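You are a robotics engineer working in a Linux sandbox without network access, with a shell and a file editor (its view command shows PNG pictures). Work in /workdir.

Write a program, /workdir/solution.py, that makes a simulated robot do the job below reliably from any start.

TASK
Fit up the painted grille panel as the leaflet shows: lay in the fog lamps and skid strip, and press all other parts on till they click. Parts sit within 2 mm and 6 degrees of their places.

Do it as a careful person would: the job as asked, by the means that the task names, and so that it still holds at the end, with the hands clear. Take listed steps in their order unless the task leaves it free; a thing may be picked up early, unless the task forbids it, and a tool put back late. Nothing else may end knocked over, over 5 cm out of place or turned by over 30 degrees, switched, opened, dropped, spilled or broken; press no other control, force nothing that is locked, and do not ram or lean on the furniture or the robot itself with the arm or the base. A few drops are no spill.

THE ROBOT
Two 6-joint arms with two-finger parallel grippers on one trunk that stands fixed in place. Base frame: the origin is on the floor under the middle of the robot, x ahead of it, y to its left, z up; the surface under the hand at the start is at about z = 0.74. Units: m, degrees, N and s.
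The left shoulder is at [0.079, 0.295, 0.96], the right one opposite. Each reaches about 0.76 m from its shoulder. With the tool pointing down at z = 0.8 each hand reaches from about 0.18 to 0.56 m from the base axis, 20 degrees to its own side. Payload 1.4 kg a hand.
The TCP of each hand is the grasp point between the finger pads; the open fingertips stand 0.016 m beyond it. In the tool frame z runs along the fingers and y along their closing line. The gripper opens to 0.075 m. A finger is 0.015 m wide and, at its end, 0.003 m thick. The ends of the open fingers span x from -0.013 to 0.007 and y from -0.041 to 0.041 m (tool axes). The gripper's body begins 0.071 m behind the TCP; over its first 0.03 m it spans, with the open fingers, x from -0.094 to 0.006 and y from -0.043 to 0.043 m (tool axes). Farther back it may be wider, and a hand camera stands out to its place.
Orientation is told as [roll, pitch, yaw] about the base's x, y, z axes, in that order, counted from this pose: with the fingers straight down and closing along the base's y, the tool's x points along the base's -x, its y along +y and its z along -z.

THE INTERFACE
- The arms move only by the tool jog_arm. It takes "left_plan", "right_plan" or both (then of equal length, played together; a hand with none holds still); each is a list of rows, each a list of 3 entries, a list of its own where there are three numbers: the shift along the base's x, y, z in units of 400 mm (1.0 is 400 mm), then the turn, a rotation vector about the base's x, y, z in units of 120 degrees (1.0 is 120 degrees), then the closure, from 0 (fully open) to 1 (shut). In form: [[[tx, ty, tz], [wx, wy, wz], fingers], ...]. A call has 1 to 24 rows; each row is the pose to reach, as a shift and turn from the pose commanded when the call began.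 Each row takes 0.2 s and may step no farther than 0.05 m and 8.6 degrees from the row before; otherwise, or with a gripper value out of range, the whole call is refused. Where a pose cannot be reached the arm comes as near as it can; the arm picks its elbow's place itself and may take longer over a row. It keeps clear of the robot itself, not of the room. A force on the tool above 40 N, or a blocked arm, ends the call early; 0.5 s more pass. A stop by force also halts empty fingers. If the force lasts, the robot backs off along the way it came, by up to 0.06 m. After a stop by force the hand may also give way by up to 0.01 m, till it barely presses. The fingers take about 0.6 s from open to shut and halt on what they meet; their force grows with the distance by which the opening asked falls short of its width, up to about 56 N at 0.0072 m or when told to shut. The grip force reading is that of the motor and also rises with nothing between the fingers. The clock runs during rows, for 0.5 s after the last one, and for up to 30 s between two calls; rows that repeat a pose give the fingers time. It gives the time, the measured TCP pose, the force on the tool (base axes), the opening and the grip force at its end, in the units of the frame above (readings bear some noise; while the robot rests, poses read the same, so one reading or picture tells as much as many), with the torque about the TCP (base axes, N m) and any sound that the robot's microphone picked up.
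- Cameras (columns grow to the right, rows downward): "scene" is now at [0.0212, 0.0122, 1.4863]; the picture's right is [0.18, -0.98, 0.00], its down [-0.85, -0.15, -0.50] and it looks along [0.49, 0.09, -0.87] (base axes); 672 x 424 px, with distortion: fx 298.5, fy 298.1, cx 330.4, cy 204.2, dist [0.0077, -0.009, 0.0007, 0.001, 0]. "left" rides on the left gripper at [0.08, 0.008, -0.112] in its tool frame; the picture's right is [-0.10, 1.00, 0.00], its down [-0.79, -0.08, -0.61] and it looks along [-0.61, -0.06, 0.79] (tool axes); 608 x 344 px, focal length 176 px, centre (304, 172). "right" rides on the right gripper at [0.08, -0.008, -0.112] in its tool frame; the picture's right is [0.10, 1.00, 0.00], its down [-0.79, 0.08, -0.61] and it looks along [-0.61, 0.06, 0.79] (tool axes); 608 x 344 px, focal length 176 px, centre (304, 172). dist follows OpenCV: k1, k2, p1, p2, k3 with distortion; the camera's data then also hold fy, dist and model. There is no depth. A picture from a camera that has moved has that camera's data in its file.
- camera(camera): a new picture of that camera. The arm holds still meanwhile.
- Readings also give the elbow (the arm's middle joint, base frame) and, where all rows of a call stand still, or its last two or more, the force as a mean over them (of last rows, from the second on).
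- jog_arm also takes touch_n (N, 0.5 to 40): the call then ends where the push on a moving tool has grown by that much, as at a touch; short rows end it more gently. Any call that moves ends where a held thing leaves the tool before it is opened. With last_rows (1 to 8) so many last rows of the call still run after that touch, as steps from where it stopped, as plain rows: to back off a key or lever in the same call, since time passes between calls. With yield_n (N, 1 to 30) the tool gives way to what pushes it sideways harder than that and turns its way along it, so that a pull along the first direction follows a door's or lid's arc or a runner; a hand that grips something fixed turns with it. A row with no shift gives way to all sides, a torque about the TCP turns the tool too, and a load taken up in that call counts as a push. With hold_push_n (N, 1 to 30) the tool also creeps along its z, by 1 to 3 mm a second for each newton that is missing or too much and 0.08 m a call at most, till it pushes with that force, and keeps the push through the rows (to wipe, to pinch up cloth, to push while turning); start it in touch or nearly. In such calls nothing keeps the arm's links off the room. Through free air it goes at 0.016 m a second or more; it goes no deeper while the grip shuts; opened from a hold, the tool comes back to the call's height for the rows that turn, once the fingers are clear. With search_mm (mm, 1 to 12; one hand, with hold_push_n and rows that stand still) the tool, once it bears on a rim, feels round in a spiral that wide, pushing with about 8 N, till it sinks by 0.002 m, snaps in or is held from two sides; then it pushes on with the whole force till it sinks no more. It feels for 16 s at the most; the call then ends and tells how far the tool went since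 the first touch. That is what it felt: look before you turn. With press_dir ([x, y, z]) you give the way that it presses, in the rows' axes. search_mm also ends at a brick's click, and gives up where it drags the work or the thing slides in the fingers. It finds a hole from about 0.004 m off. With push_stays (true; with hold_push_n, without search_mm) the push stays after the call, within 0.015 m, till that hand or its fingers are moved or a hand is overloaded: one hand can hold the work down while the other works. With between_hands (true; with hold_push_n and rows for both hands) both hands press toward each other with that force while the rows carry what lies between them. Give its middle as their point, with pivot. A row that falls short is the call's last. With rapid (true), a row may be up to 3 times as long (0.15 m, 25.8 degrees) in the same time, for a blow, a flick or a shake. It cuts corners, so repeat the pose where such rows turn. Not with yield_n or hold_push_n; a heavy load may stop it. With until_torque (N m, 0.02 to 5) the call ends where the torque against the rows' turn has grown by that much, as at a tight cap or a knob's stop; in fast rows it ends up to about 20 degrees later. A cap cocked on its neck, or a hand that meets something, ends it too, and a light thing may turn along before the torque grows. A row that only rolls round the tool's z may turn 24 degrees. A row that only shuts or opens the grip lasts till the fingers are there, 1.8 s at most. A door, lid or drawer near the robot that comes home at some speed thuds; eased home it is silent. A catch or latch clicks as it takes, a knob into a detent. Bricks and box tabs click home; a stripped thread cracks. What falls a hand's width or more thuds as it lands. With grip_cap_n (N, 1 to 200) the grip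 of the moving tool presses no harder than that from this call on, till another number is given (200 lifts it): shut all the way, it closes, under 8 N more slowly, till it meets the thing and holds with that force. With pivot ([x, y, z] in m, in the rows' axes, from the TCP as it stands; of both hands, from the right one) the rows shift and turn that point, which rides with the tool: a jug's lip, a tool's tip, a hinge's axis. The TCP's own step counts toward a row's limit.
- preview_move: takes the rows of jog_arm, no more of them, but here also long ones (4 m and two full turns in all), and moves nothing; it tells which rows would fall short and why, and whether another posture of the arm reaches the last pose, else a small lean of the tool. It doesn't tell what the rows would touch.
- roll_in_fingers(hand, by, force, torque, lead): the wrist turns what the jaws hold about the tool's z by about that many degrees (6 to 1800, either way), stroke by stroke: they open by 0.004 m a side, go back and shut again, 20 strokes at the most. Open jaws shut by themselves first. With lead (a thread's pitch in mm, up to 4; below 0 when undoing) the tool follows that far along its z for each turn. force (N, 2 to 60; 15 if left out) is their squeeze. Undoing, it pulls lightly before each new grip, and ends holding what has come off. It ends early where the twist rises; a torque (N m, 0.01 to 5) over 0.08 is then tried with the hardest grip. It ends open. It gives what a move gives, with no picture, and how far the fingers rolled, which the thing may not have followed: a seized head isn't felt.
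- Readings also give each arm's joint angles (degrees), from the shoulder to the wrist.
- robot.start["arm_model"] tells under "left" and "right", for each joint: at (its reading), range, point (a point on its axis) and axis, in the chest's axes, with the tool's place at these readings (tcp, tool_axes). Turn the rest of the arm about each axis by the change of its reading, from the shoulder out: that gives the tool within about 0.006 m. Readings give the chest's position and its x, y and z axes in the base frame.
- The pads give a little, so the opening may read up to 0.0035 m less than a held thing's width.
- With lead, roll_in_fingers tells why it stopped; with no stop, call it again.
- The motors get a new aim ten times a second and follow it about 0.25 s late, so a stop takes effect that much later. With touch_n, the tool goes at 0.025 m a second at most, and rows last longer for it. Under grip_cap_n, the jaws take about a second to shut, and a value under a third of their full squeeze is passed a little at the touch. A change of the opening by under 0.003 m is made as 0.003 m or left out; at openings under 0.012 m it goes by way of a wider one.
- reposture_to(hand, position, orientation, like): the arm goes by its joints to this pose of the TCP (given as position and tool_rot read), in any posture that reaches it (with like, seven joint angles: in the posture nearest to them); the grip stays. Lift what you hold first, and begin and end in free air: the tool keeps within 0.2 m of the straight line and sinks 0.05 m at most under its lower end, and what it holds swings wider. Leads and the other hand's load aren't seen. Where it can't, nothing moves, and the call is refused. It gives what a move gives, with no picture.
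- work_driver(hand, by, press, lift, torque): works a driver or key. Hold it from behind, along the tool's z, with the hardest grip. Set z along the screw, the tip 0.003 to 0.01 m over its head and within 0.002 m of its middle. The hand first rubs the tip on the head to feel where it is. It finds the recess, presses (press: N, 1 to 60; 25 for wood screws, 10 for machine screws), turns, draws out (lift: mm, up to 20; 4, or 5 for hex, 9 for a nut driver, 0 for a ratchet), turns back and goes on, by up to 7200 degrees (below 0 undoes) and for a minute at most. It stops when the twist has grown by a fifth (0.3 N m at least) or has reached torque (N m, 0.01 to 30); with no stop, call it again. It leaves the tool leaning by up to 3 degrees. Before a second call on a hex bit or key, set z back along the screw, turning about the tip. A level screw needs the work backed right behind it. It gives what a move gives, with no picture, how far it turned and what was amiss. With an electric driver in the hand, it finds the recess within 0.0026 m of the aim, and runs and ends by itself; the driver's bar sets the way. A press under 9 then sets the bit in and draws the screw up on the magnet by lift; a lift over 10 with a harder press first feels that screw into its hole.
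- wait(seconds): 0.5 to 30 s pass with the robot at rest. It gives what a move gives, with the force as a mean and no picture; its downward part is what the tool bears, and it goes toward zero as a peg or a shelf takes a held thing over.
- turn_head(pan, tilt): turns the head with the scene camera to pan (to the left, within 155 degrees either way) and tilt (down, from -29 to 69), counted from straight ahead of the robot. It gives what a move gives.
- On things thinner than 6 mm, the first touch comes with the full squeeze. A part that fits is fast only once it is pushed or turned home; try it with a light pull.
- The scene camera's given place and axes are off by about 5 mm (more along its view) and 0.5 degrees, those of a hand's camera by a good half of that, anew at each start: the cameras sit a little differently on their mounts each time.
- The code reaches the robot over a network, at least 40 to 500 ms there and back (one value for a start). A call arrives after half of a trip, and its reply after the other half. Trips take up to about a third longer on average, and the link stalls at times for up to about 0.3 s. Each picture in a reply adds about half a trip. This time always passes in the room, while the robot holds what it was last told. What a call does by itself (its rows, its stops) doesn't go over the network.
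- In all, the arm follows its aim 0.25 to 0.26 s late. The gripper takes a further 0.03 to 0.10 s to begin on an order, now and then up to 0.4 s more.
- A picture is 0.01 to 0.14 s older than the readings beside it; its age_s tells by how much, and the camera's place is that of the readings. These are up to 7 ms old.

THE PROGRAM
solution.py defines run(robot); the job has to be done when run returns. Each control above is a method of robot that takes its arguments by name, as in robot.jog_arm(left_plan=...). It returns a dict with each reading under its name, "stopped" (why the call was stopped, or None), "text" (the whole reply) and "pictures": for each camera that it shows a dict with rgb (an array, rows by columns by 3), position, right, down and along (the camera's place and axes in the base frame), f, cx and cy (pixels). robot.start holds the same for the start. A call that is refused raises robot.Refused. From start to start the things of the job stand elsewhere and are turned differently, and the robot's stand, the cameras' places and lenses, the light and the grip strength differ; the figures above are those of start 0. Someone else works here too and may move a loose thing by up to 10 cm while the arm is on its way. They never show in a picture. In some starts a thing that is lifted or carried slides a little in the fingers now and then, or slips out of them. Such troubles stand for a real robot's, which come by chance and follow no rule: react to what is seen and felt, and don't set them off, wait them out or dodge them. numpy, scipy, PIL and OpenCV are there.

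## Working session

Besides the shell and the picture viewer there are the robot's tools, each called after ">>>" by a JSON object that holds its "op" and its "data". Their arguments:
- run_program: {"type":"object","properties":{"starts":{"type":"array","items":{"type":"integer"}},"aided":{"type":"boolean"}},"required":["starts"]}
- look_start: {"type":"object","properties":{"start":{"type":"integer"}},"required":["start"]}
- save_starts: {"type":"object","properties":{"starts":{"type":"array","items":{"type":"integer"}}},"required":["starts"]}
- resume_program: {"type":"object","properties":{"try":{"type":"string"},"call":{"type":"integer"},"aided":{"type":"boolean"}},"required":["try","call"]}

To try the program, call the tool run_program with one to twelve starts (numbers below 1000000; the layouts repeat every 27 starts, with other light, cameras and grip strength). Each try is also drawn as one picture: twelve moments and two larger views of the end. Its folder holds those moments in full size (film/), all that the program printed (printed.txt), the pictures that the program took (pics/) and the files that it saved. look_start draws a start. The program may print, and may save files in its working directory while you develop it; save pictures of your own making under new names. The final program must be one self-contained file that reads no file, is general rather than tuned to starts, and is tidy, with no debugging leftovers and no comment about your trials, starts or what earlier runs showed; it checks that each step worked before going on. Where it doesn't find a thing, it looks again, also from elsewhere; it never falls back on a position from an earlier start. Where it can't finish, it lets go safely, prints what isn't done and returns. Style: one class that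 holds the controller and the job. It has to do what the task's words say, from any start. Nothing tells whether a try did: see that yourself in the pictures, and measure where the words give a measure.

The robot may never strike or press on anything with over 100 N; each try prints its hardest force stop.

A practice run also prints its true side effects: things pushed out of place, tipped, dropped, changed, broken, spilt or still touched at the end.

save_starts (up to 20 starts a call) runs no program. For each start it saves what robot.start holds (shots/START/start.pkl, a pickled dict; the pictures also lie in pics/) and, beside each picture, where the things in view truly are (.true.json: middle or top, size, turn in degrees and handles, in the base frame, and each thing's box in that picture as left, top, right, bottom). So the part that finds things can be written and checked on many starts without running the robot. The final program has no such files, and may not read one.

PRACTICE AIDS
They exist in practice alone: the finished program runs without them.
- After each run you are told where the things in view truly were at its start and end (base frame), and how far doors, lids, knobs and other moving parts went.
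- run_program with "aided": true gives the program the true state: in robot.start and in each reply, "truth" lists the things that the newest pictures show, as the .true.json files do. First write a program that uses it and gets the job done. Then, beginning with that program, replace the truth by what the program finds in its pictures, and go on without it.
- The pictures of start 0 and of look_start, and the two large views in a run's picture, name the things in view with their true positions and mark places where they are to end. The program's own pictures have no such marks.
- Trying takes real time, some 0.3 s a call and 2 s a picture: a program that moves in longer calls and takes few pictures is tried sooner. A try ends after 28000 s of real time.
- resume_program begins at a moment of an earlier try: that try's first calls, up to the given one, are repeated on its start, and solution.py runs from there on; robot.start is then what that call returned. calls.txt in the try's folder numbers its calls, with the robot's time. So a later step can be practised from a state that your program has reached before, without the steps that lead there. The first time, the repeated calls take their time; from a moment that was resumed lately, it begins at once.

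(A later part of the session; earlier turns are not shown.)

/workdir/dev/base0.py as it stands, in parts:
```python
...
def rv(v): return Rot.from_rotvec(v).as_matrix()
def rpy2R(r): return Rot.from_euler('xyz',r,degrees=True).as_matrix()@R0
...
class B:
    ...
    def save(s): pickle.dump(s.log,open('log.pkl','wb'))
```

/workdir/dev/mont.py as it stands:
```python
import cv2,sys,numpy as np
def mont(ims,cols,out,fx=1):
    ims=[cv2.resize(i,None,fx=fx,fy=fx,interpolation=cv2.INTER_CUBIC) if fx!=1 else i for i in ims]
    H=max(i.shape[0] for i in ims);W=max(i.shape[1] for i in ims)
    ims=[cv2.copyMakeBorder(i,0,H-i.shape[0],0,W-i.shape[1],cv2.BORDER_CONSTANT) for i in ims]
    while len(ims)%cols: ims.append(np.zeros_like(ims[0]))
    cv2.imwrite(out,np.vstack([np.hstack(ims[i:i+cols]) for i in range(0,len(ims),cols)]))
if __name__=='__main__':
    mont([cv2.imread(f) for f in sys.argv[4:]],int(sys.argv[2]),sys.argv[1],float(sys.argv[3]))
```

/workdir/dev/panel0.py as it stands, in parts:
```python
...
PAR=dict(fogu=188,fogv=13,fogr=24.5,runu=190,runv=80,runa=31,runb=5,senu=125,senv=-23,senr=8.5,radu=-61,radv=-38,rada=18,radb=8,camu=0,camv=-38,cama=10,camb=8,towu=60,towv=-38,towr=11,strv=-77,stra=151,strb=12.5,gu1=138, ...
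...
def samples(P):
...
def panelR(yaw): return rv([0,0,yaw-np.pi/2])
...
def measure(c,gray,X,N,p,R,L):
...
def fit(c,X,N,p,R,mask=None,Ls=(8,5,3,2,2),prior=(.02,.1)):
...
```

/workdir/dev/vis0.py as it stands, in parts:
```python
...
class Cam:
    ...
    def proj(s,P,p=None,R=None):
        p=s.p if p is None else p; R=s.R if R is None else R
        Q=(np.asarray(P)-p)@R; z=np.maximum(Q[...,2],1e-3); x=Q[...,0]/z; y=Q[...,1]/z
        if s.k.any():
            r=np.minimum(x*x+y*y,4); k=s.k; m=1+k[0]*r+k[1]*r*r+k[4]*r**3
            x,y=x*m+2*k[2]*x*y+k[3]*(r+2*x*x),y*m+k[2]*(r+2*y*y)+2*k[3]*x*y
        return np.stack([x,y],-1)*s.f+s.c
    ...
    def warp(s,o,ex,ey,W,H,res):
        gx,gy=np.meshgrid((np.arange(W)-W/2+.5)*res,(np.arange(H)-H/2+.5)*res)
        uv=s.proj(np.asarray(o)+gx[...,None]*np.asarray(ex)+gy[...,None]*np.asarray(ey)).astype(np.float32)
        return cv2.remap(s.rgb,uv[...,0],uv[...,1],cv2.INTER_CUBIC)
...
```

>>> {"op": "run_program", "data": {"starts": [0,1]}}

```text
start 0: the program ran to its end; ended at 202 s after 299 calls; force stops 0; side effects: none; picture: runs/005_start0/film.png
truly, at the start (base frame, m): fog lamp middle [0.41, 0.502, 0.758], turned -97.0 degrees; fog lamp middle [0.27, 0.518, 0.758], turned 159.0 degrees; skid strip middle [0.457, -0.327, 0.746], turned 3.0 degrees; longest chrome slat middle [0.283, 0.222, 0.747], turned 88.0 degrees; long chrome slat middle [0.324, -0.047, 0.747], turned -82.0 degrees; short chrome slat middle [0.401, -0.177, 0.747], turned 7.0 degrees; shortest chrome slat middle [0.367, 0.075, 0.747], turned 96.0 degrees; lamp ring middle [0.545, 0.39, 0.749], turned 129.0 degrees; lamp ring middle [0.384, 0.355, 0.749], turned 76.0 degrees; running lamp middle [0.443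, 0.574, 0.749], turned -1.0 degrees; running lamp middle [0.235, 0.173, 0.749], turned 96.0 degrees; parking sensor middle [0.621, 0.162, 0.75], turned -51.0 degrees; parking sensor middle [0.464, -0.256, 0.75], turned -4.0 degrees; radar cover middle [0.616, 0.063, 0.748], turned -98.0 degrees; front camera middle [0.582, -0.162, 0.751], turned -16.0 degrees; towing eye cover middle [0.271, -0.242, 0.748], turned 130.0 degrees
truly, at the end (base frame, m): fog lamp middle [0.41, 0.502, 0.758], turned -97.0 degrees; fog lamp middle [0.27, 0.518, 0.758], turned 159.0 degrees; skid strip middle [0.457, -0.327, 0.746], turned 3.0 degrees; longest chrome slat middle [0.283, 0.222, 0.747], turned 88.0 degrees; long chrome slat middle [0.324, -0.047, 0.747], turned -82.0 degrees; short chrome slat middle [0.401, -0.177, 0.747], turned 7.0 degrees; shortest chrome slat middle [0.367, 0.075, 0.747], turned 96.0 degrees; lamp ring middle [0.545, 0.39, 0.749], turned 129.0 degrees; lamp ring middle [0.384, 0.355, 0.749], turned 76.0 degrees; running lamp middle [0.443, 0.574, 0.749], turned -1.0 degrees; running lamp middle [0.235, 0.173, 0.749], turned 96.0 degrees; parking sensor middle [0.621, 0.162, 0.75], turned -51.0 degrees; parking sensor middle [0.464, -0.256, 0.75], turned -4.0 degrees; radar cover middle [0.616, 0.063, 0.748], turned -98.0 degrees; front camera middle [0.582, -0.162, 0.751], turned -16.0 degrees; towing eye cover middle [0.271, -0.242, 0.748], turned 130.0 degrees
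[-0.9  0.9 -0.7] [-0.1  0.5 -0. ] F [1.6, 0.6, -0.4] w 0.075 None [] t 87.8 0.93
move left [0.448 0.15  0.84 ] err [ 0.1  1.  -0.8] [-0.1  0.6 -0. ] F [0.9, 0.1, -0.1] w 0.075 None [] t 88.8 0.51
move left [0.448 0.151 0.84 ] err [-0.6 -0.1 -1.8] [-0.1  0.6 -0. ] F [1.0, -0.6, -0.4] w 0.075 None [] t 90.0 0.67
move left [0.448 0.152 0.84 ] err [-0.6 -1.  -1.8] [-0.1  0.6 -0. ] F [1.9, -0.3, 0.3] w 0.075 None [] t 90.8 0.58
move left [0.448 0.153 0.84 ] err [-0.9 -0.8 -1.9] [-0.1  0.6  0.1] F [0.8, -0.1, 0.4] w 0.075 None [] t 91.7 0.46
move left [0.448 0.154 0.84 ] err [-0.8 -0.6 -1.6] [-0.1  0.5  0.1] F [1.5, 0.0, -0.5] w 0.075 None [] t 92.5 0.61
move left [0.448 0.153 0.84 ] err [-0.5 -0.4 -1.7] [-0.1  0.4  0.1] F [0.6, -0.2, 0.5] w 0.075 None [] t 93.4 0.5
move left [0.448 0.152 0.84 ] err [-1.  -0.6 -1.6] [-0.1  0.4 -0. ] F [0.6, 0.1, -2.3] w 0.075 None [] t 94.3 1.08
move left [0.448 0.151 0.84 ] err [-1.2  0.2 -1.8] [-0.1  0.4 -0. ] F [-1.3, 0.0, -0.3] w 0.075 None [] t 95.1 0.65
move left [0.448 0.15  0.84 ] err [-1.2  1.1 -1.7] [-0.1  0.4 -0. ] F [-0.2, 0.5, 0.0] w 0.075 None [] t 96.0 0.7
move left [0.448 0.149 0.84 ] err [-1.1  1.2 -1.3] [-0.2  0.4 -0.1] F [1.8, 0.1, -0.6] w 0.075 None [] t 96.9 0.72
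move left [0.448 0.148 0.84 ] err [-1.4  0.9 -1.7] [-0.1  0.4 -0. ] F [-2.3, 0.9, 0.1] w 0.075 None [] t 97.7 0.7
move left [0.448 0.148 0.841] err [-1.7  1.2 -2. ] [-0.1  0.4 -0. ] F [0.3, 0.9, -0.3] w 0.075 None [] t 98.6 0.71
move left [0.448 0.148 0.842] err [-1.8  1.3 -2.5] [-0.1  0.5 -0. ] F [0.0, -0.1, -0.3] w 0.075 None [] t 99.5 1.14
move left [0.448 0.148 0.843] err [-1.8  1.3 -3.5] [-0.1  0.5 -0. ] F [-0.4, -0.1, -0.1] w 0.075 None [] t 100.3 0.88
move left [0.448 0.148 0.844] err [-0.4  1.5 -2.7] [-0.2  0.4  0. ] F [2.4, -1.3, 0.3] w 0.075 None [] t 101.2 0.9
move left [0.448 0.148 0.843] err [-0.6  0.2 -1.6] [-0.2  0.4 -0.1] F [-0.3, -0.7, -0.2] w 0.075 None [] t 102.1 0.86
move left [0.448 0.148 0.842] err [-0.3  0.3 -0.8] [-0.2  0.3 -0.1] F [0.7, -0.1, 1.0] w 0.075 None [] t 102.9 0.79
move left [0.448 0.148 0.841] err [-0.3  0.3  0.2] [-0.2  0.3 -0.1] F [1.1, 0.4, -1.0] w 0.075 None [] t 103.8 0.84
move left [0.448 0.148 0.84 ] err [-0.3  0.7  0.6] [-0.2  0.3 -0.1] F [1.0, -0.7, 0.1] w 0.075 None [] t 104.7 1.18
move left [0.448 0.148 0.839] err [0.  0.6 1.6] [-0.2  0.2  0. ] F [0.8, -0.2, 0.8] w 0.075 None [] t 105.5 0.89
move left [0.448 0.148 0.838] err [0.8 0.1 2.5] [-0.3  0.1  0. ] F [0.6, 0.5, -0.3] w 0.075 None [] t 106.4 0.9

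start 1: the program ran to its end; ended at 228 s after 299 calls; force stops 0; side effects: none; picture: runs/005_start1/film.png
truly, at the start (base frame, m): fog lamp middle [0.603, -0.047, 0.758], turned -17.0 degrees; fog lamp middle [0.43, 0.236, 0.758], turned -159.0 degrees; skid strip middle [0.385, -0.563, 0.746], turned -16.0 degrees; longest chrome slat middle [0.27, 0.026, 0.747], turned -101.0 degrees; long chrome slat middle [0.212, -0.122, 0.747], turned -94.0 degrees; short chrome slat middle [0.232, -0.239, 0.747], turned -95.0 degrees; shortest chrome slat middle [0.328, -0.047, 0.747], turned -103.0 degrees; lamp ring middle [0.375, 0.147, 0.749], turned -97.0 degrees; lamp ring middle [0.289, 0.302, 0.749], turned -13.0 degrees; running lamp middle [0.512, 0.328, 0.749], turned -168.0 degrees; running lamp middle [0.271, 0.228, 0.749], turned -35.0 degrees; parking sensor middle [0.368, -0.372, 0.75], turned 28.0 degrees; parking sensor middle [0.281, -0.292, 0.75], turned 147.0 degrees; radar cover middle [0.281, -0.359, 0.748], turned 117.0 degrees; front camera middle [0.52, -0.425, 0.751], turned -29.0 degrees; towing eye cover middle [0.428, -0.422, 0.748], turned -61.0 degrees
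truly, at the end (base frame, m): fog lamp middle [0.603, -0.047, 0.758], turned -17.0 degrees; fog lamp middle [0.43, 0.236, 0.758], turned -159.0 degrees; skid strip middle [0.385, -0.563, 0.746], turned -16.0 degrees; longest chrome slat middle [0.27, 0.026, 0.747], turned -101.0 degrees; long chrome slat middle [0.212, -0.122, 0.747], turned -94.0 degrees; short chrome slat middle [0.232, -0.239, 0.747], turned -95.0 degrees; shortest chrome slat middle [0.328, -0.047, 0.747], turned -103.0 degrees; lamp ring middle [0.375, 0.147, 0.749], turned -97.0 degrees; lamp ring middle [0.289, 0.302, 0.749], turned -13.0 degrees; running lamp middle [0.512, 0.328, 0.749], turned -168.0 degrees; running lamp middle [0.271, 0.228, 0.749], turned -35.0 degrees; parking sensor middle [0.368, -0.372, 0.75], turned 28.0 degrees; parking sensor middle [0.281, -0.292, 0.75], turned 147.0 degrees; radar cover middle [0.281, -0.359, 0.748], turned 117.0 degrees; front camera middle [0.52, -0.425, 0.751], turned -29.0 degrees; towing eye cover middle [0.428, -0.422, 0.748], turned -61.0 degrees
3
move left [0.449 0.15  0.84 ] err [ 0.4  0.6 -1.9] [0.3 0.3 0.1] F [1.5, -1.3, 0.4] w 0.0749 None [] t 90.8 0.55
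move left [0.448 0.15  0.84 ] err [ 0.   0.9 -2.2] [0.3 0.3 0.1] F [1.6, -0.8, -0.6] w 0.0749 None [] t 92.1 0.57
move left [0.448 0.151 0.84 ] err [-0.6  0.4 -2.3] [0.3 0.4 0.1] F [1.1, 0.1, 0.0] w 0.0749 None [] t 93.4 1.01
move left [0.448 0.152 0.84 ] err [-1.1 -0.1 -2.2] [0.3 0.3 0.2] F [1.1, -0.5, -0.2] w 0.0749 None [] t 94.4 0.92
move left [0.448 0.153 0.84 ] err [-0.7 -0.2 -1.8] [0.3 0.3 0.2] F [2.6, -1.2, 0.2] w 0.0749 None [] t 95.4 0.51
move left [0.448 0.154 0.84 ] err [-1.1  0.  -1.9] [0.3 0.3 0.2] F [0.8, -1.6, -0.2] w 0.0749 None [] t 96.3 0.5
move left [0.448 0.153 0.84 ] err [-0.7  0.7 -2.1] [0.3 0.2 0.2] F [0.1, -0.5, 0.6] w 0.0749 None [] t 97.2 1.01
move left [0.448 0.152 0.84 ] err [-1.1  1.2 -2.4] [0.3 0.3 0.1] F [0.0, 0.6, 0.1] w 0.0749 None [] t 98.1 0.77
move left [0.448 0.151 0.84 ] err [-1.3  1.7 -2.4] [0.3 0.3 0.1] F [-0.1, -0.9, -0.7] w 0.0749 None [] t 99.1 0.77
move left [0.448 0.15  0.84 ] err [-1.3  2.6 -2.4] [0.3 0.3 0.1] F [-0.4, -0.5, -0.5] w 0.0749 None [] t 100.0 0.73
move left [0.448 0.149 0.84 ] err [-0.8  2.5 -1.1] [0.2 0.2 0.1] F [-1.5, 0.8, -0.7] w 0.0749 None [] t 100.9 0.8
move left [0.448 0.148 0.84 ] err [-1.   2.6 -1.1] [0.2 0.1 0.1] F [-0.9, 0.6, -0.3] w 0.0749 None [] t 101.8 0.77
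move left [0.448 0.148 0.841] err [-0.7  2.5 -1.6] [0.2 0.1 0.1] F [-1.0, 0.4, -0.6] w 0.0749 None [] t 102.8 0.99
move left [0.448 0.148 0.842] err [-0.5  2.2 -2. ] [0.2 0.1 0.1] F [-0.7, 0.8, -0.1] w 0.0749 None [] t 103.7 0.77
move left [0.448 0.148 0.843] err [ 0.   1.8 -1.9] [0.2 0.1 0.1] F [0.0, 0.9, -0.1] w 0.0749 None [] t 104.7 0.8
move left [0.448 0.148 0.844] err [ 0.1  1.9 -1.7] [0.2 0.1 0.1] F [2.4, -2.1, -0.4] w 0.0749 None [] t 105.6 0.77
move left [0.448 0.148 0.843] err [ 0.1  1.7 -1. ] [0.2 0.1 0.1] F [-0.1, 0.0, 0.0] w 0.0749 None [] t 106.5 0.75
move left [0.448 0.148 0.842] err [-0.3  1.3 -0.4] [0.2 0.2 0.1] F [1.0, 0.0, 0.8] w 0.0749 None [] t 107.4 0.76
move left [0.448 0.148 0.841] err [-0.1  1.3  0.9] [0.1 0.1 0. ] F [0.5, 0.0, 0.1] w 0.0749 None [] t 108.4 1.01
move left [0.448 0.148 0.84 ] err [0.1 1.5 1.5] [0.1 0.1 0. ] F [0.9, 0.2, 0.3] w 0.0749 None [] t 109.5 0.87
move left [0.448 0.148 0.839] err [0.6 1.1 2.1] [0.1 0.  0. ] F [0.1, -0.3, -0.7] w 0.0749 None [] t 110.4 0.8
move left [0.448 0.148 0.838] err [1.3 1.  2.9] [ 0.  -0.2  0.1] F [-0.2, -0.1, 1.3] w 0.0749 None [] t 111.4 0.74
```

```bash
ls /workdir/runs
```

```text
002_start1
004_start0
005_start0
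005_start1
```

```bash
cd /workdir
cat > /tmp/a.py <<'EOF'
import sys; sys.path.insert(0,'/workdir/dev')
from panel0 import *
from base0 import rpy2R
X,N,I=samples(PAR); pans=pickle.load(open('/workdir/dev/panels.pkl','rb'))
V=[]
for st in (0,1):
    L=pickle.load(open(f'/workdir/runs/005_start{st}/log.pkl','rb'))
    o,a=pans[st]; o=o.copy(); o[2]=.767; Rp=panelR(a)
    for h in ('left','right'):
        idx=[i for i,(t,r) in enumerate(L) if t.startswith('cam '+h)]
        st_=np.array([L[i][1]['pictures'][h]['rgb'].max(-1) for i in idx])
        mask=cv2.dilate(np.uint8(np.percentile(st_,90,axis=0)<85),np.ones((5,5),np.uint8))>0
        mask[:150]=False
        for i in idx:
            c=Cam(L[i][1]['pictures'][h]); rd=L[i-1][1]
            p=(c.p-o)@Rp; R=Rp.T@c.R
            gray=cv2.GaussianBlur(c.rgb[...,2].astype(np.float32),(0,0),1.2)
            gx,gy=cv2.Sobel(gray,5,1,0)/8,cv2.Sobel(gray,5,0,1)/8; m=np.hypot(gx,gy)+4; gx=gx/m*~mask;gy=gy/m*~mask
            best=(-1,)
            for rz in np.radians([-6,-4,-2,0,2,4,6]):
              for dz in (-.01,0,.01):
                R1=R@rv([0,0,rz]); p1=p+[0,0,dz]
                uv,n,off,ok,b=measure(c,gray,X,N,p1,R1,1); ok=(uv>0).all(1)&(uv<[607,343]).all(1)
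                d=np.arange(-24,25,2); U=np.clip(np.int32(uv[ok,0,None,None]+d[None,:]+.5),0,607); W=np.clip(np.int32(uv[ok,1,None,None]+d[:,None]+.5),0,343)
                sc=(gx[W,U]*n[ok,0,None,None]+gy[W,U]*n[ok,1,None,None]).sum(0); k=np.unravel_index(sc.argmax(),sc.shape)
                if sc.max()>best[0]: best=(sc.max(),p1,R1@rv([d[k[0]]/200,-d[k[1]]/200,0]))
            p2,R2,m=fit(c,X,N,best[1],best[2],mask,Ls=(8,8,5,5,3,3,2,2))
            Rt=rpy2R(rd[h+'_tool_rot']); pt=np.array(rd[h+'_position'])
            dR=Rp@R2@c.R.T; ptrue=o+Rp@p2+dR@(pt-c.p)
            V.append(dict(st=st,h=h,c=c,mask=mask,p=p2,R=R2,rd=rd,m=m,tag=L[i][0]))
            if i%4==1: print(st,h,i,np.round(rd[h+'_tool_rot']),m['good'].sum(),m['ok'].sum(),m['r'][m['good']].std().round(2),'dcam',((o+Rp@p2-c.p)*1e3).round(1),'dtcp',((ptrue-pt)*1e3).round(1),np.degrees(Rot.from_matrix(dR).as_rotvec()).round(1))
pickle.dump(V,open('/workdir/dev/V.pkl','wb'))
EOF
python3 /tmp/a.py
```

```text
0 left 5 [ 13. -20.   0.] 231 309 0.3 dcam [ 7.1 -0.5 -0.4] dtcp [ 4.5 -1.3 -4.3] [ 0.9  2.1 -1. ]
0 left 9 [  9. -21. -22.] 265 309 0.28 dcam [12.7  3.4 -2.9] dtcp [ 9.   2.3 -7.5] [ 1.2  2.1 -1.4]
0 left 13 [  9. -27. -44.] 384 481 0.27 dcam [11.   0.9 -3.1] dtcp [ 6.9  0.2 -7.8] [ 1.2  1.9 -1.3]
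0 left 17 [ -2.  -4. -67.] 363 430 0.3 dcam [13.9  0.1 -0.9] dtcp [10.1  2.3 -3.4] [ 1.4  1.1 -1.2]
0 left 21 [ -3. -19. -89.] 405 424 0.3 dcam [15.4 -0.8 -2.1] dtcp [10.1  0.6 -3.1] [ 0.7  1.7 -1.5]
0 left 25 [   5.  -12. -100.] 279 322 0.26 dcam [18.4  2.  -1.6] dtcp [12.9  4.7 -3.3] [ 1.4  2.  -1.2]
0 left 29 [ -6. -20. -78.] 184 208 0.25 dcam [14.8  2.1 -4.4] dtcp [11.7  4.1 -7.5] [ 1.5  1.  -0.9]
0 left 33 [  6.  -9. -56.] 343 410 0.33 dcam [18.4  0.4 -2.2] dtcp [11.2  0.6 -6.2] [ 0.9  2.9 -1.5]
0 left 37 [  5.  -7. -33.] 465 499 0.29 dcam [11.5 -0.4  0.6] dtcp [ 6.4 -1.4 -2.7] [ 0.5  2.1 -1.5]
0 left 41 [ 10.  -3. -10.] 462 545 0.32 dcam [ 8.9 -1.   0.4] dtcp [ 5.4 -2.4 -2.2] [ 0.4  1.8 -1.4]
0 left 45 [  8. -24.  12.] 296 309 0.29 dcam [10.1 -1.  -2.1] dtcp [ 7.4 -2.4 -6.8] [ 1.2  2.7 -1.5]
0 left 49 [  1. -29.  34.] 250 294 0.26 dcam [ 4.7 -1.9 -5.4] dtcp [ 3.8 -2.7 -7.8] [ 0.9  1.8 -1. ]
0 left 53 [  3. -23.  56.] 477 520 0.28 dcam [ 6.8 -1.2 -6.7] dtcp [ 7.5 -0.9 -5.7] [ 1.5  1.3 -1.4]
0 left 57 [-14.  10.  79.] 214 246 0.25 dcam [ 8.  -6.3 -4.4] dtcp [ 5.9 -6.3 -5.2] [ 0.5  1.6 -1.5]
0 left 61 [-9.  7. 80.] 294 333 0.31 dcam [13.3 -5.2 -4.8] dtcp [ 8.6 -3.7 -5.4] [ 1.1  3.  -1.4]
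0 left 65 [ -1. -36.  27.] 418 532 0.31 dcam [ 7.1  1.1 -7.4] dtcp [ 6.8  0.8 -8.6] [ 2.1  1.5 -0.9]
0 right 113 [-5. -6.  0.] 540 548 0.33 dcam [  1.1 -10.3  -7. ] dtcp [ 2.5 -7.3 -5.7] [-0.2 -0.8  2.1]
0 right 117 [ 8. -5. 22.] 536 557 0.32 dcam [  5.3 -10.   -7.8] dtcp [ 5.1 -7.6 -6.6] [-0.3 -1.1  2.2]
0 right 121 [-12.  -5.  44.] 528 547 0.35 dcam [  8.9 -12.   -3.9] dtcp [  7.1 -10.   -4.2] [-0.5 -0.1  2.3]
0 right 125 [ 0. 14. 66.] 233 241 0.29 dcam [ 12.  -10.1  -5.6] dtcp [10.3 -9.  -5.4] [ 0.3 -0.1  2.1]
0 right 129 [  4. -20.  88.] 517 534 0.33 dcam [ 13.7 -10.2  -5. ] dtcp [ 11.5 -11.1  -5.9] [-0.3 -1.2  1.9]
0 right 133 [ -0. -19. 100.] 425 461 0.33 dcam [16.4 -7.1 -4.7] dtcp [12.8 -8.6 -5.5] [-0.3 -0.4  2.3]
0 right 137 [ -7. -35.  78.] 428 444 0.28 dcam [ 12.2 -12.6  -5.5] dtcp [  9.6 -12.4  -6.7] [-0.9 -1.5  1.7]
0 right 141 [-10. -38.  56.] 240 286 0.31 dcam [ 10.6 -10.   -8.6] dtcp [ 8.3 -8.2 -8.7] [-1.1 -1.2  1.7]
0 right 145 [-7. -8. 33.] 502 525 0.33 dcam [  6.8 -11.7  -6.5] dtcp [ 5.8 -9.  -6. ] [-0.3 -0.5  2.3]
0 right 149 [  9. -14.  11.] 499 512 0.29 dcam [  4.1 -10.5 -11.8] dtcp [ 4.5 -7.3 -9.6] [-0.4 -1.5  2.2]
0 right 153 [ 13.  -6. -11.] 566 584 0.27 dcam [-1.2 -9.2 -9. ] dtcp [ 0.8 -6.8 -6.6] [-0.6 -1.5  2. ]
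0 right 157 [ -4. -19. -34.] 214 250 0.28 dcam [-0.7 -5.8 -7.8] dtcp [ 1.7 -3.4 -6.8] [-0.6 -0.2  2. ]
0 right 161 [ 10.  14. -56.] 373 396 0.34 dcam [-2.5 -2.3 -7.4] dtcp [ 2.  -1.8 -5.5] [-0.6 -1.7  1.8]
0 right 165 [ -0. -11. -79.] 156 177 0.23 dcam [ 0.  -1.  -7.1] dtcp [ 5.3 -0.3 -6.2] [-0.4 -0.5  2.7]
0 right 169 [ -1.  19. -80.] 298 334 0.27 dcam [ 2.2 -2.2 -3.5] dtcp [ 6.1 -1.7 -3.2] [-0.  -1.1  2. ]
0 right 173 [  0. -16. -27.] 407 464 0.34 dcam [ 1.5 -5.3 -9.4] dtcp [ 3.6 -3.2 -7.8] [-0.7 -0.6  1.8]
1 left 5 [ 13. -20.  -0.] 212 272 0.3 dcam [13.5 17.6 -1.6] dtcp [ 8.9 17.9 -7.8] [ 4.3  3.9 -2.9]
1 left 9 [  9. -27. -22.] 365 459 0.31 dcam [16.5 17.1 -4.3] dtcp [ 10.8  17.  -13.7] [ 5.   3.1 -3.1]
1 left 13 [ -4. -19. -44.] 359 365 0.23 dcam [18.7 15.8 -3.4] dtcp [ 11.2  18.9 -12.6] [ 4.5  2.  -3. ]
1 left 17 [ -4. -12. -66.] 394 407 0.25 dcam [18.9 16.8 -1.9] dtcp [ 8.3 21.8 -9.1] [ 3.5  3.6 -2.7]
1 left 21 [ 13. -37. -89.] 331 383 0.28 dcam [ 20.   17.9 -11.4] dtcp [ 13.9  21.2 -22.4] [ 4.6  2.2 -1.9]
1 left 25 [   9.  -37. -101.] 420 466 0.28 dcam [ 16.7  10.9 -11.8] dtcp [  9.7  14.5 -18.9] [ 3.5  2.1 -2.3]
1 left 29 [  8.  -7. -78.] 343 347 0.27 dcam [23.8 12.2 -0.3] dtcp [14.1 19.2 -7.9] [ 4.4  2.6 -3.2]
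1 left 33 [  3. -23. -56.] 345 414 0.33 dcam [16.8 22.5 -7.6] dtcp [ 11.   26.9 -17.7] [ 5.4  1.  -2.6]
1 left 37 [ 10. -35. -33.] 519 573 0.33 dcam [17.2 18.2 -5.5] dtcp [ 11.7  17.1 -16. ] [ 4.8  2.8 -2.8]
1 left 41 [-13. -33. -11.] 510 516 0.26 dcam [ 18.3  21.3 -12.4] dtcp [ 14.4  20.6 -20.9] [ 5.7  1.3 -2.7]
1 left 45 [ -8. -10.  11.] 481 517 0.31 dcam [13.1 18.3 -9.9] dtcp [  9.5  20.  -13.7] [ 4.5  2.  -3.4]
1 left 49 [-4. -7. 34.] 188 230 0.3 dcam [  8.8 -17.5  -5.7] dtcp [  3.6 -15.2  -9. ] [ 3.9  4.1 -3.2]
1 left 53 [-12. -15.  56.] 168 192 0.24 dcam [  7.6  14.5 -11.9] dtcp [  6.   14.7 -13.3] [ 3.7  4.1 -3.6]
1 left 57 [ 2.  7. 79.] 186 217 0.23 dcam [  8.3   6.9 -11.6] dtcp [ 5.4 10.9 -9.8] [ 2.4  3.5 -3.8]
1 left 61 [-6. -4. 80.] 94 99 0.21 dcam [ 11.1   5.4 -13.2] dtcp [  6.6   9.3 -11.3] [ 3.2  5.3 -3.5]
1 left 65 [ -1. -17.  27.] 198 252 0.34 dcam [  5.6 -39.   -6.1] dtcp [  2.3 -38.8  -9.9] [ 4.1  3.8 -3.4]
1 right 113 [-14. -16.   0.] 369 477 0.29 dcam [ 4.1  1.9 -8.4] dtcp [ 6.   3.9 -6.5] [ 0.2 -1.1  0.9]
1 right 117 [-10. -35.  22.] 363 407 0.28 dcam [ 1.9  2.2 -7.8] dtcp [ 2.4  4.8 -4. ] [-0.2 -1.8  1.3]
1 right 121 [-8.  3. 44.] 307 320 0.24 dcam [ 1.7  1.6 -4.4] dtcp [ 4.4  3.2 -2.4] [ 0.2 -1.8  1.2]
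1 right 125 [ -6. -37.  66.] 182 195 0.28 dcam [ 4.3  2.3 -5.2] dtcp [ 5.6  2.5 -2.8] [-0.  -2.6  0.3]
1 right 129 [ 11. -28.  89.] 376 419 0.26 dcam [ 6.8  2.2 -4.4] dtcp [ 8.3  2.9 -3.7] [ 0.9 -2.5  0.5]
1 right 133 [  4. -25. 100.] 167 182 0.31 dcam [ 5.8  5.  -5.1] dtcp [ 7.5  5.4 -5.4] [ 0.5 -2.3  0.5]
1 right 137 [-10. -34.  78.] 446 496 0.29 dcam [ 2.5  3.1 -1.9] dtcp [3.3 3.6 0. ] [-0.  -2.9  0.7]
1 right 141 [14. -6. 55.] 295 346 0.29 dcam [ 5.1  1.2 -8.1] dtcp [ 7.7  2.8 -6. ] [ 0.8 -2.1  0.6]
1 right 145 [-4.  8. 33.] 420 476 0.29 dcam [ 2.9  0.8 -7.8] dtcp [ 6.4  3.2 -5.5] [ 0.7 -2.   0.9]
1 right 149 [ 14. -29.  10.] 531 614 0.31 dcam [ 0.4 -2.6 -4.8] dtcp [ 2.1 -1.6  0. ] [-0.7 -2.7  0.8]
1 right 153 [-10.  -2. -12.] 409 442 0.28 dcam [  1.3   2.4 -11.5] dtcp [ 5.6  5.2 -8.9] [ 0.8 -2.1  0.8]
1 right 157 [  2. -28. -34.] 357 492 0.33 dcam [ 3.   2.7 -8. ] dtcp [ 4.7  3.8 -5.9] [-0.1 -1.   0.6]
1 right 161 [  4.  16. -56.] 363 433 0.32 dcam [-1.8  0.1 -4.7] dtcp [ 3.6  1.6 -3.3] [ 0.4 -2.2  0.9]
1 right 165 [ -1.  -3. -78.] 317 373 0.25 dcam [ 1.5  2.3 -2.4] dtcp [ 4.9  3.7 -2.6] [ 0.5 -1.1  0.9]
1 right 169 [ 10. -29. -80.] 287 328 0.24 dcam [ 0.6  4.1 -3. ] dtcp [ 2.7  5.  -3.1] [ 0.3 -0.7  0.7]
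1 right 173 [ 12. -23. -27.] 366 470 0.28 dcam [ 2.8  1.3 -6.7] dtcp [ 4.9  2.9 -3.6] [-0.2 -1.4  0.9]
```

```bash
cd /workdir; cat > /tmp/a.py <<'EOF'
import sys; sys.path.insert(0,'/workdir/dev')
from panel0 import *
V=pickle.load(open('/workdir/dev/V.pkl','rb'))
V=[v for v in V if v['m']['good'].sum()>150 and v['m']['good'].sum()>.72*v['m']['ok'].sum()]
P=dict(PAR); keys=[k for k in P if k not in('camv','camu','fogu')]
for it in range(3):
    X,N,I=samples(P); D=np.array([samples({**P,k:P[k]+.01})[0]-X for k in keys])/.01
    H=np.zeros((len(keys),)*2); g=np.zeros(len(keys)); rs=[]
    for v in V:
        c=v['c']; v['p'],v['R'],m=fit(c,X,N,v['p'],v['R'],v['mask'],Ls=(2,1.5),prior=(1,1)); v['m']=m
        f=lambda d,X=X:((c.proj(X,v['p']+d[:3],rv(d[3:])@v['R'])-m['tgt'])*m['n']).sum(1)
        r=f(np.zeros(6)); Jp=np.array([(f(e*1e-5)-r)/1e-5 for e in np.eye(6)]).T; Js=np.array([(f(np.zeros(6),X+d*.01)-r)/.01 for d in D]).T
        w=m['ok']/(1+(r/.4)**2); Js=Js-Jp@np.linalg.solve(Jp.T@(w[:,None]*Jp),Jp.T@(w[:,None]*Js))
        H+=Js.T@(w[:,None]*Js); g+=Js.T@(w*r); rs.append(r[m['good']])
    d=-np.linalg.solve(H,g)
    for k,x in zip(keys,d): P[k]+=x
    print(np.concatenate(rs).std())
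print({k:round(float(x),2) for k,x in P.items()})
pickle.dump((P,V),open('/workdir/dev/V2.pkl','wb'))
# mean rectified picture
acc=[]
for v in V:
    c=v['c']; p,R=c.p,c.R; c.p,c.R=v['p'],v['R']; rgb=c.rgb
    c.rgb=np.dstack([rgb,np.uint8(~v['mask'])*255]); im=c.warp([0,0,0],[1,0,0],[0,-1,0],1560,780,1/3000).astype(np.float32); c.rgb=rgb;c.p,c.R=p,R
    im[im[...,3]<250]=np.nan; acc.append(im[...,:3].astype(np.float16))
    if len(acc)>=200: break
im=np.nan_to_num(np.nanmedian(np.array(acc[::2]),0)).astype(np.float32); im=np.uint8(np.clip(im/255,0,1)**.7*255).copy()
for x in range(-250,251,20): cv2.line(im,(int(780+x*3),0),(int(780+x*3),8),(255,0,0),1); cv2.putText(im,str(x),(int(780+x*3)+2,20),0,.4,(255,0,0))
for y in range(-120,121,10): cv2.line(im,(0,int(390+y*3)),(8,int(390+y*3)),(255,0,0),1); cv2.putText(im,str(-y),(10,int(390+y*3)+4),0,.4,(255,0,0))
save('a',im)
EOF
python3 /tmp/a.py 2>&1 | grep -v Warn
```

```text
(no output)
```

View /workdir/v/a.png

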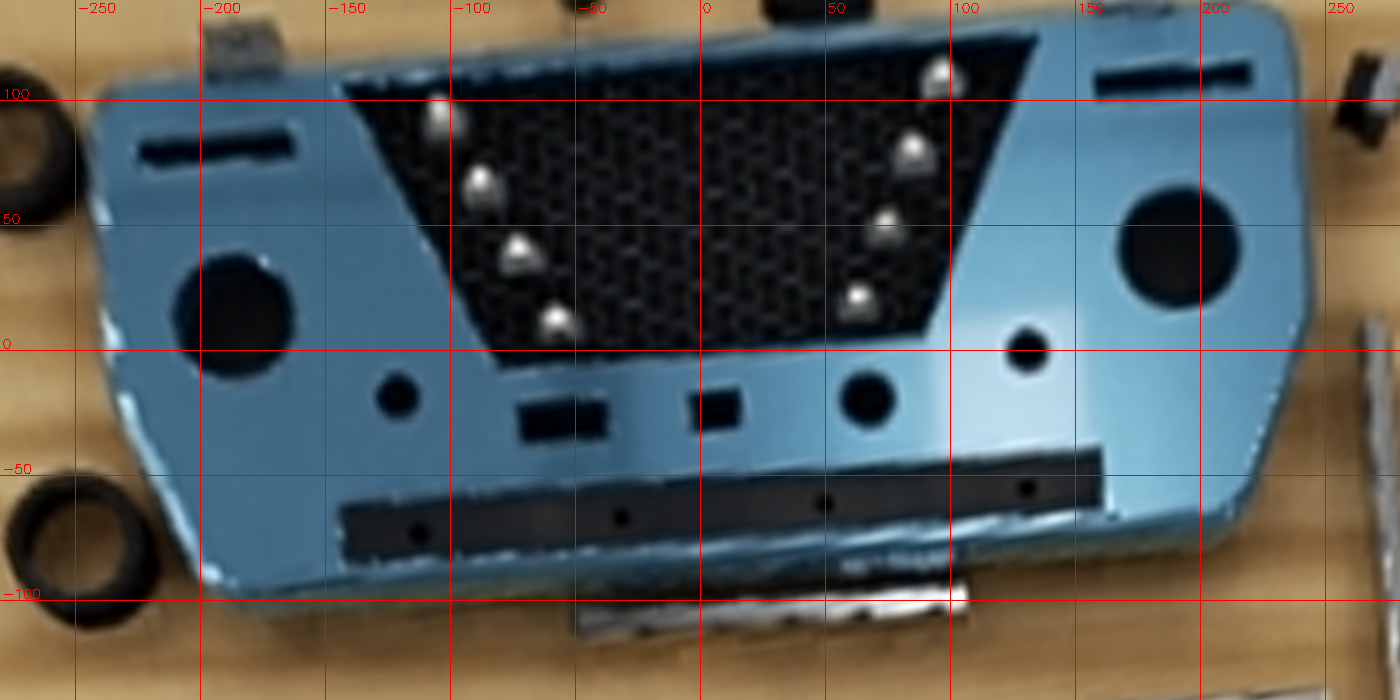

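```bash
cd /workdir; python3 - <<'EOF'
s=open('/tmp/a.py').read()
s=s.replace("for v in V:\n    c=v['c']; p,R=c.p,c.R;","for v in V[::3]:\n    c=v['c']; p,R=c.p,c.R;")
s=s.replace("im=np.nan_to_num(np.nanmedian(np.array(acc[::2]),0)).astype(np.float32);","im=np.vstack([np.nan_to_num(np.nanmedian(np.array([a[k:k+30] for a in acc],np.float32),0)) for k in range(0,780,30)]);")
open('/tmp/a.py','w').write(s)
EOF
python3 -u /tmp/a.py 2>&1 | grep -v Warn
```

```text
0.3021583495248955
0.2512894040039954
0.23699250286746176
{'fogu': 188.0, 'fogv': 12.5, 'fogr': 24.44, 'runu': 189.92, 'runv': 79.13, 'runa': 31.4, 'runb': 5.0, 'senu': 125.35, 'senv': -23.81, 'senr': 8.75, 'radu': -60.67, 'radv': -37.98, 'rada': 18.32, 'radb': 8.3, 'camu': 0.0, 'camv': -38.0, 'cama': 10.19, 'camb': 8.25, 'towu': 60.61, 'towv': -38.0, 'towr': 11.28, 'strv': -76.42, 'stra': 151.96, 'strb': 12.56, 'gu1': 138.74, 'gv1': 100.75, 'gu0': 84.76, 'gv0': -15.6}
```

View /workdir/v/a.png

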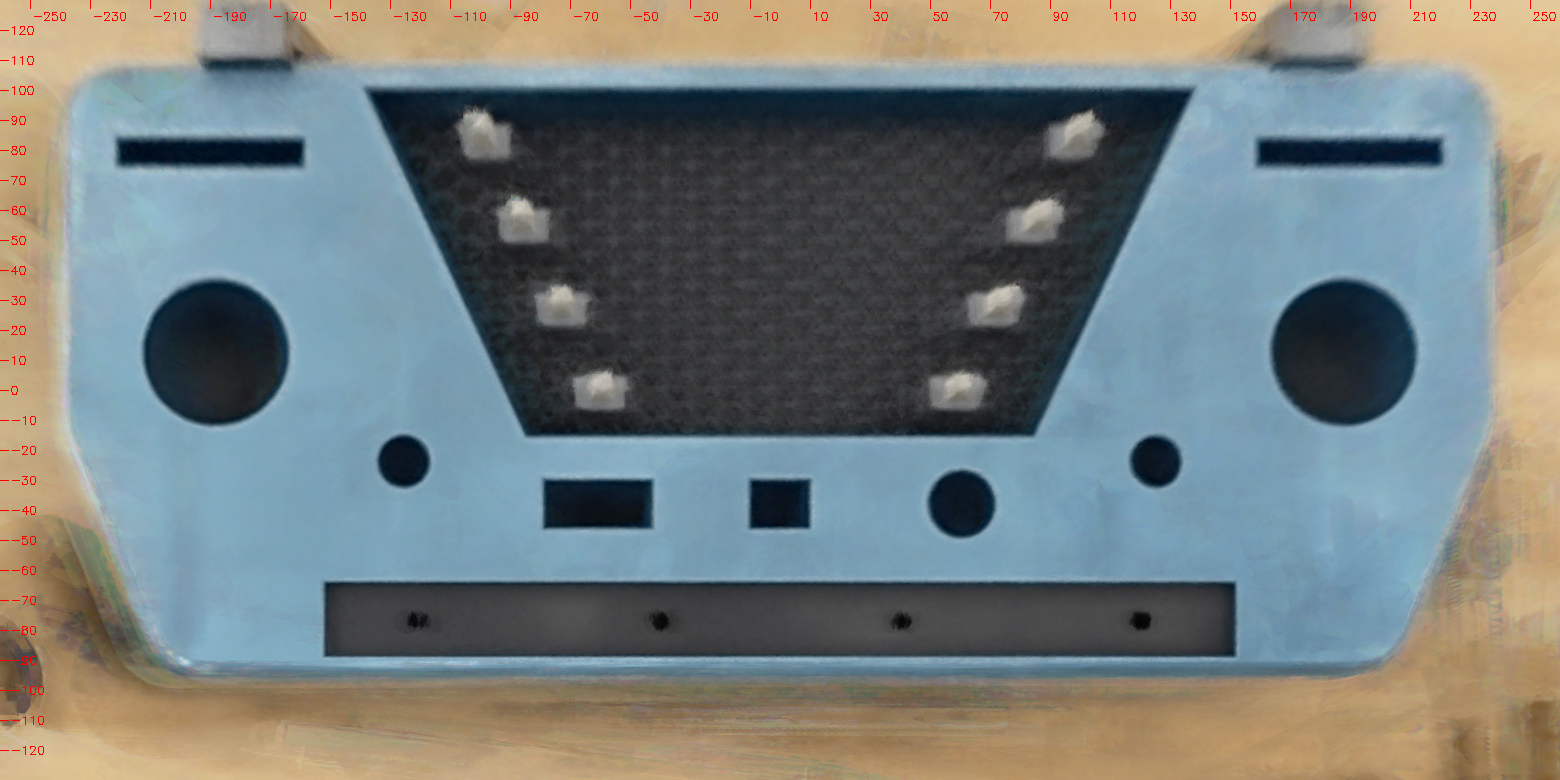

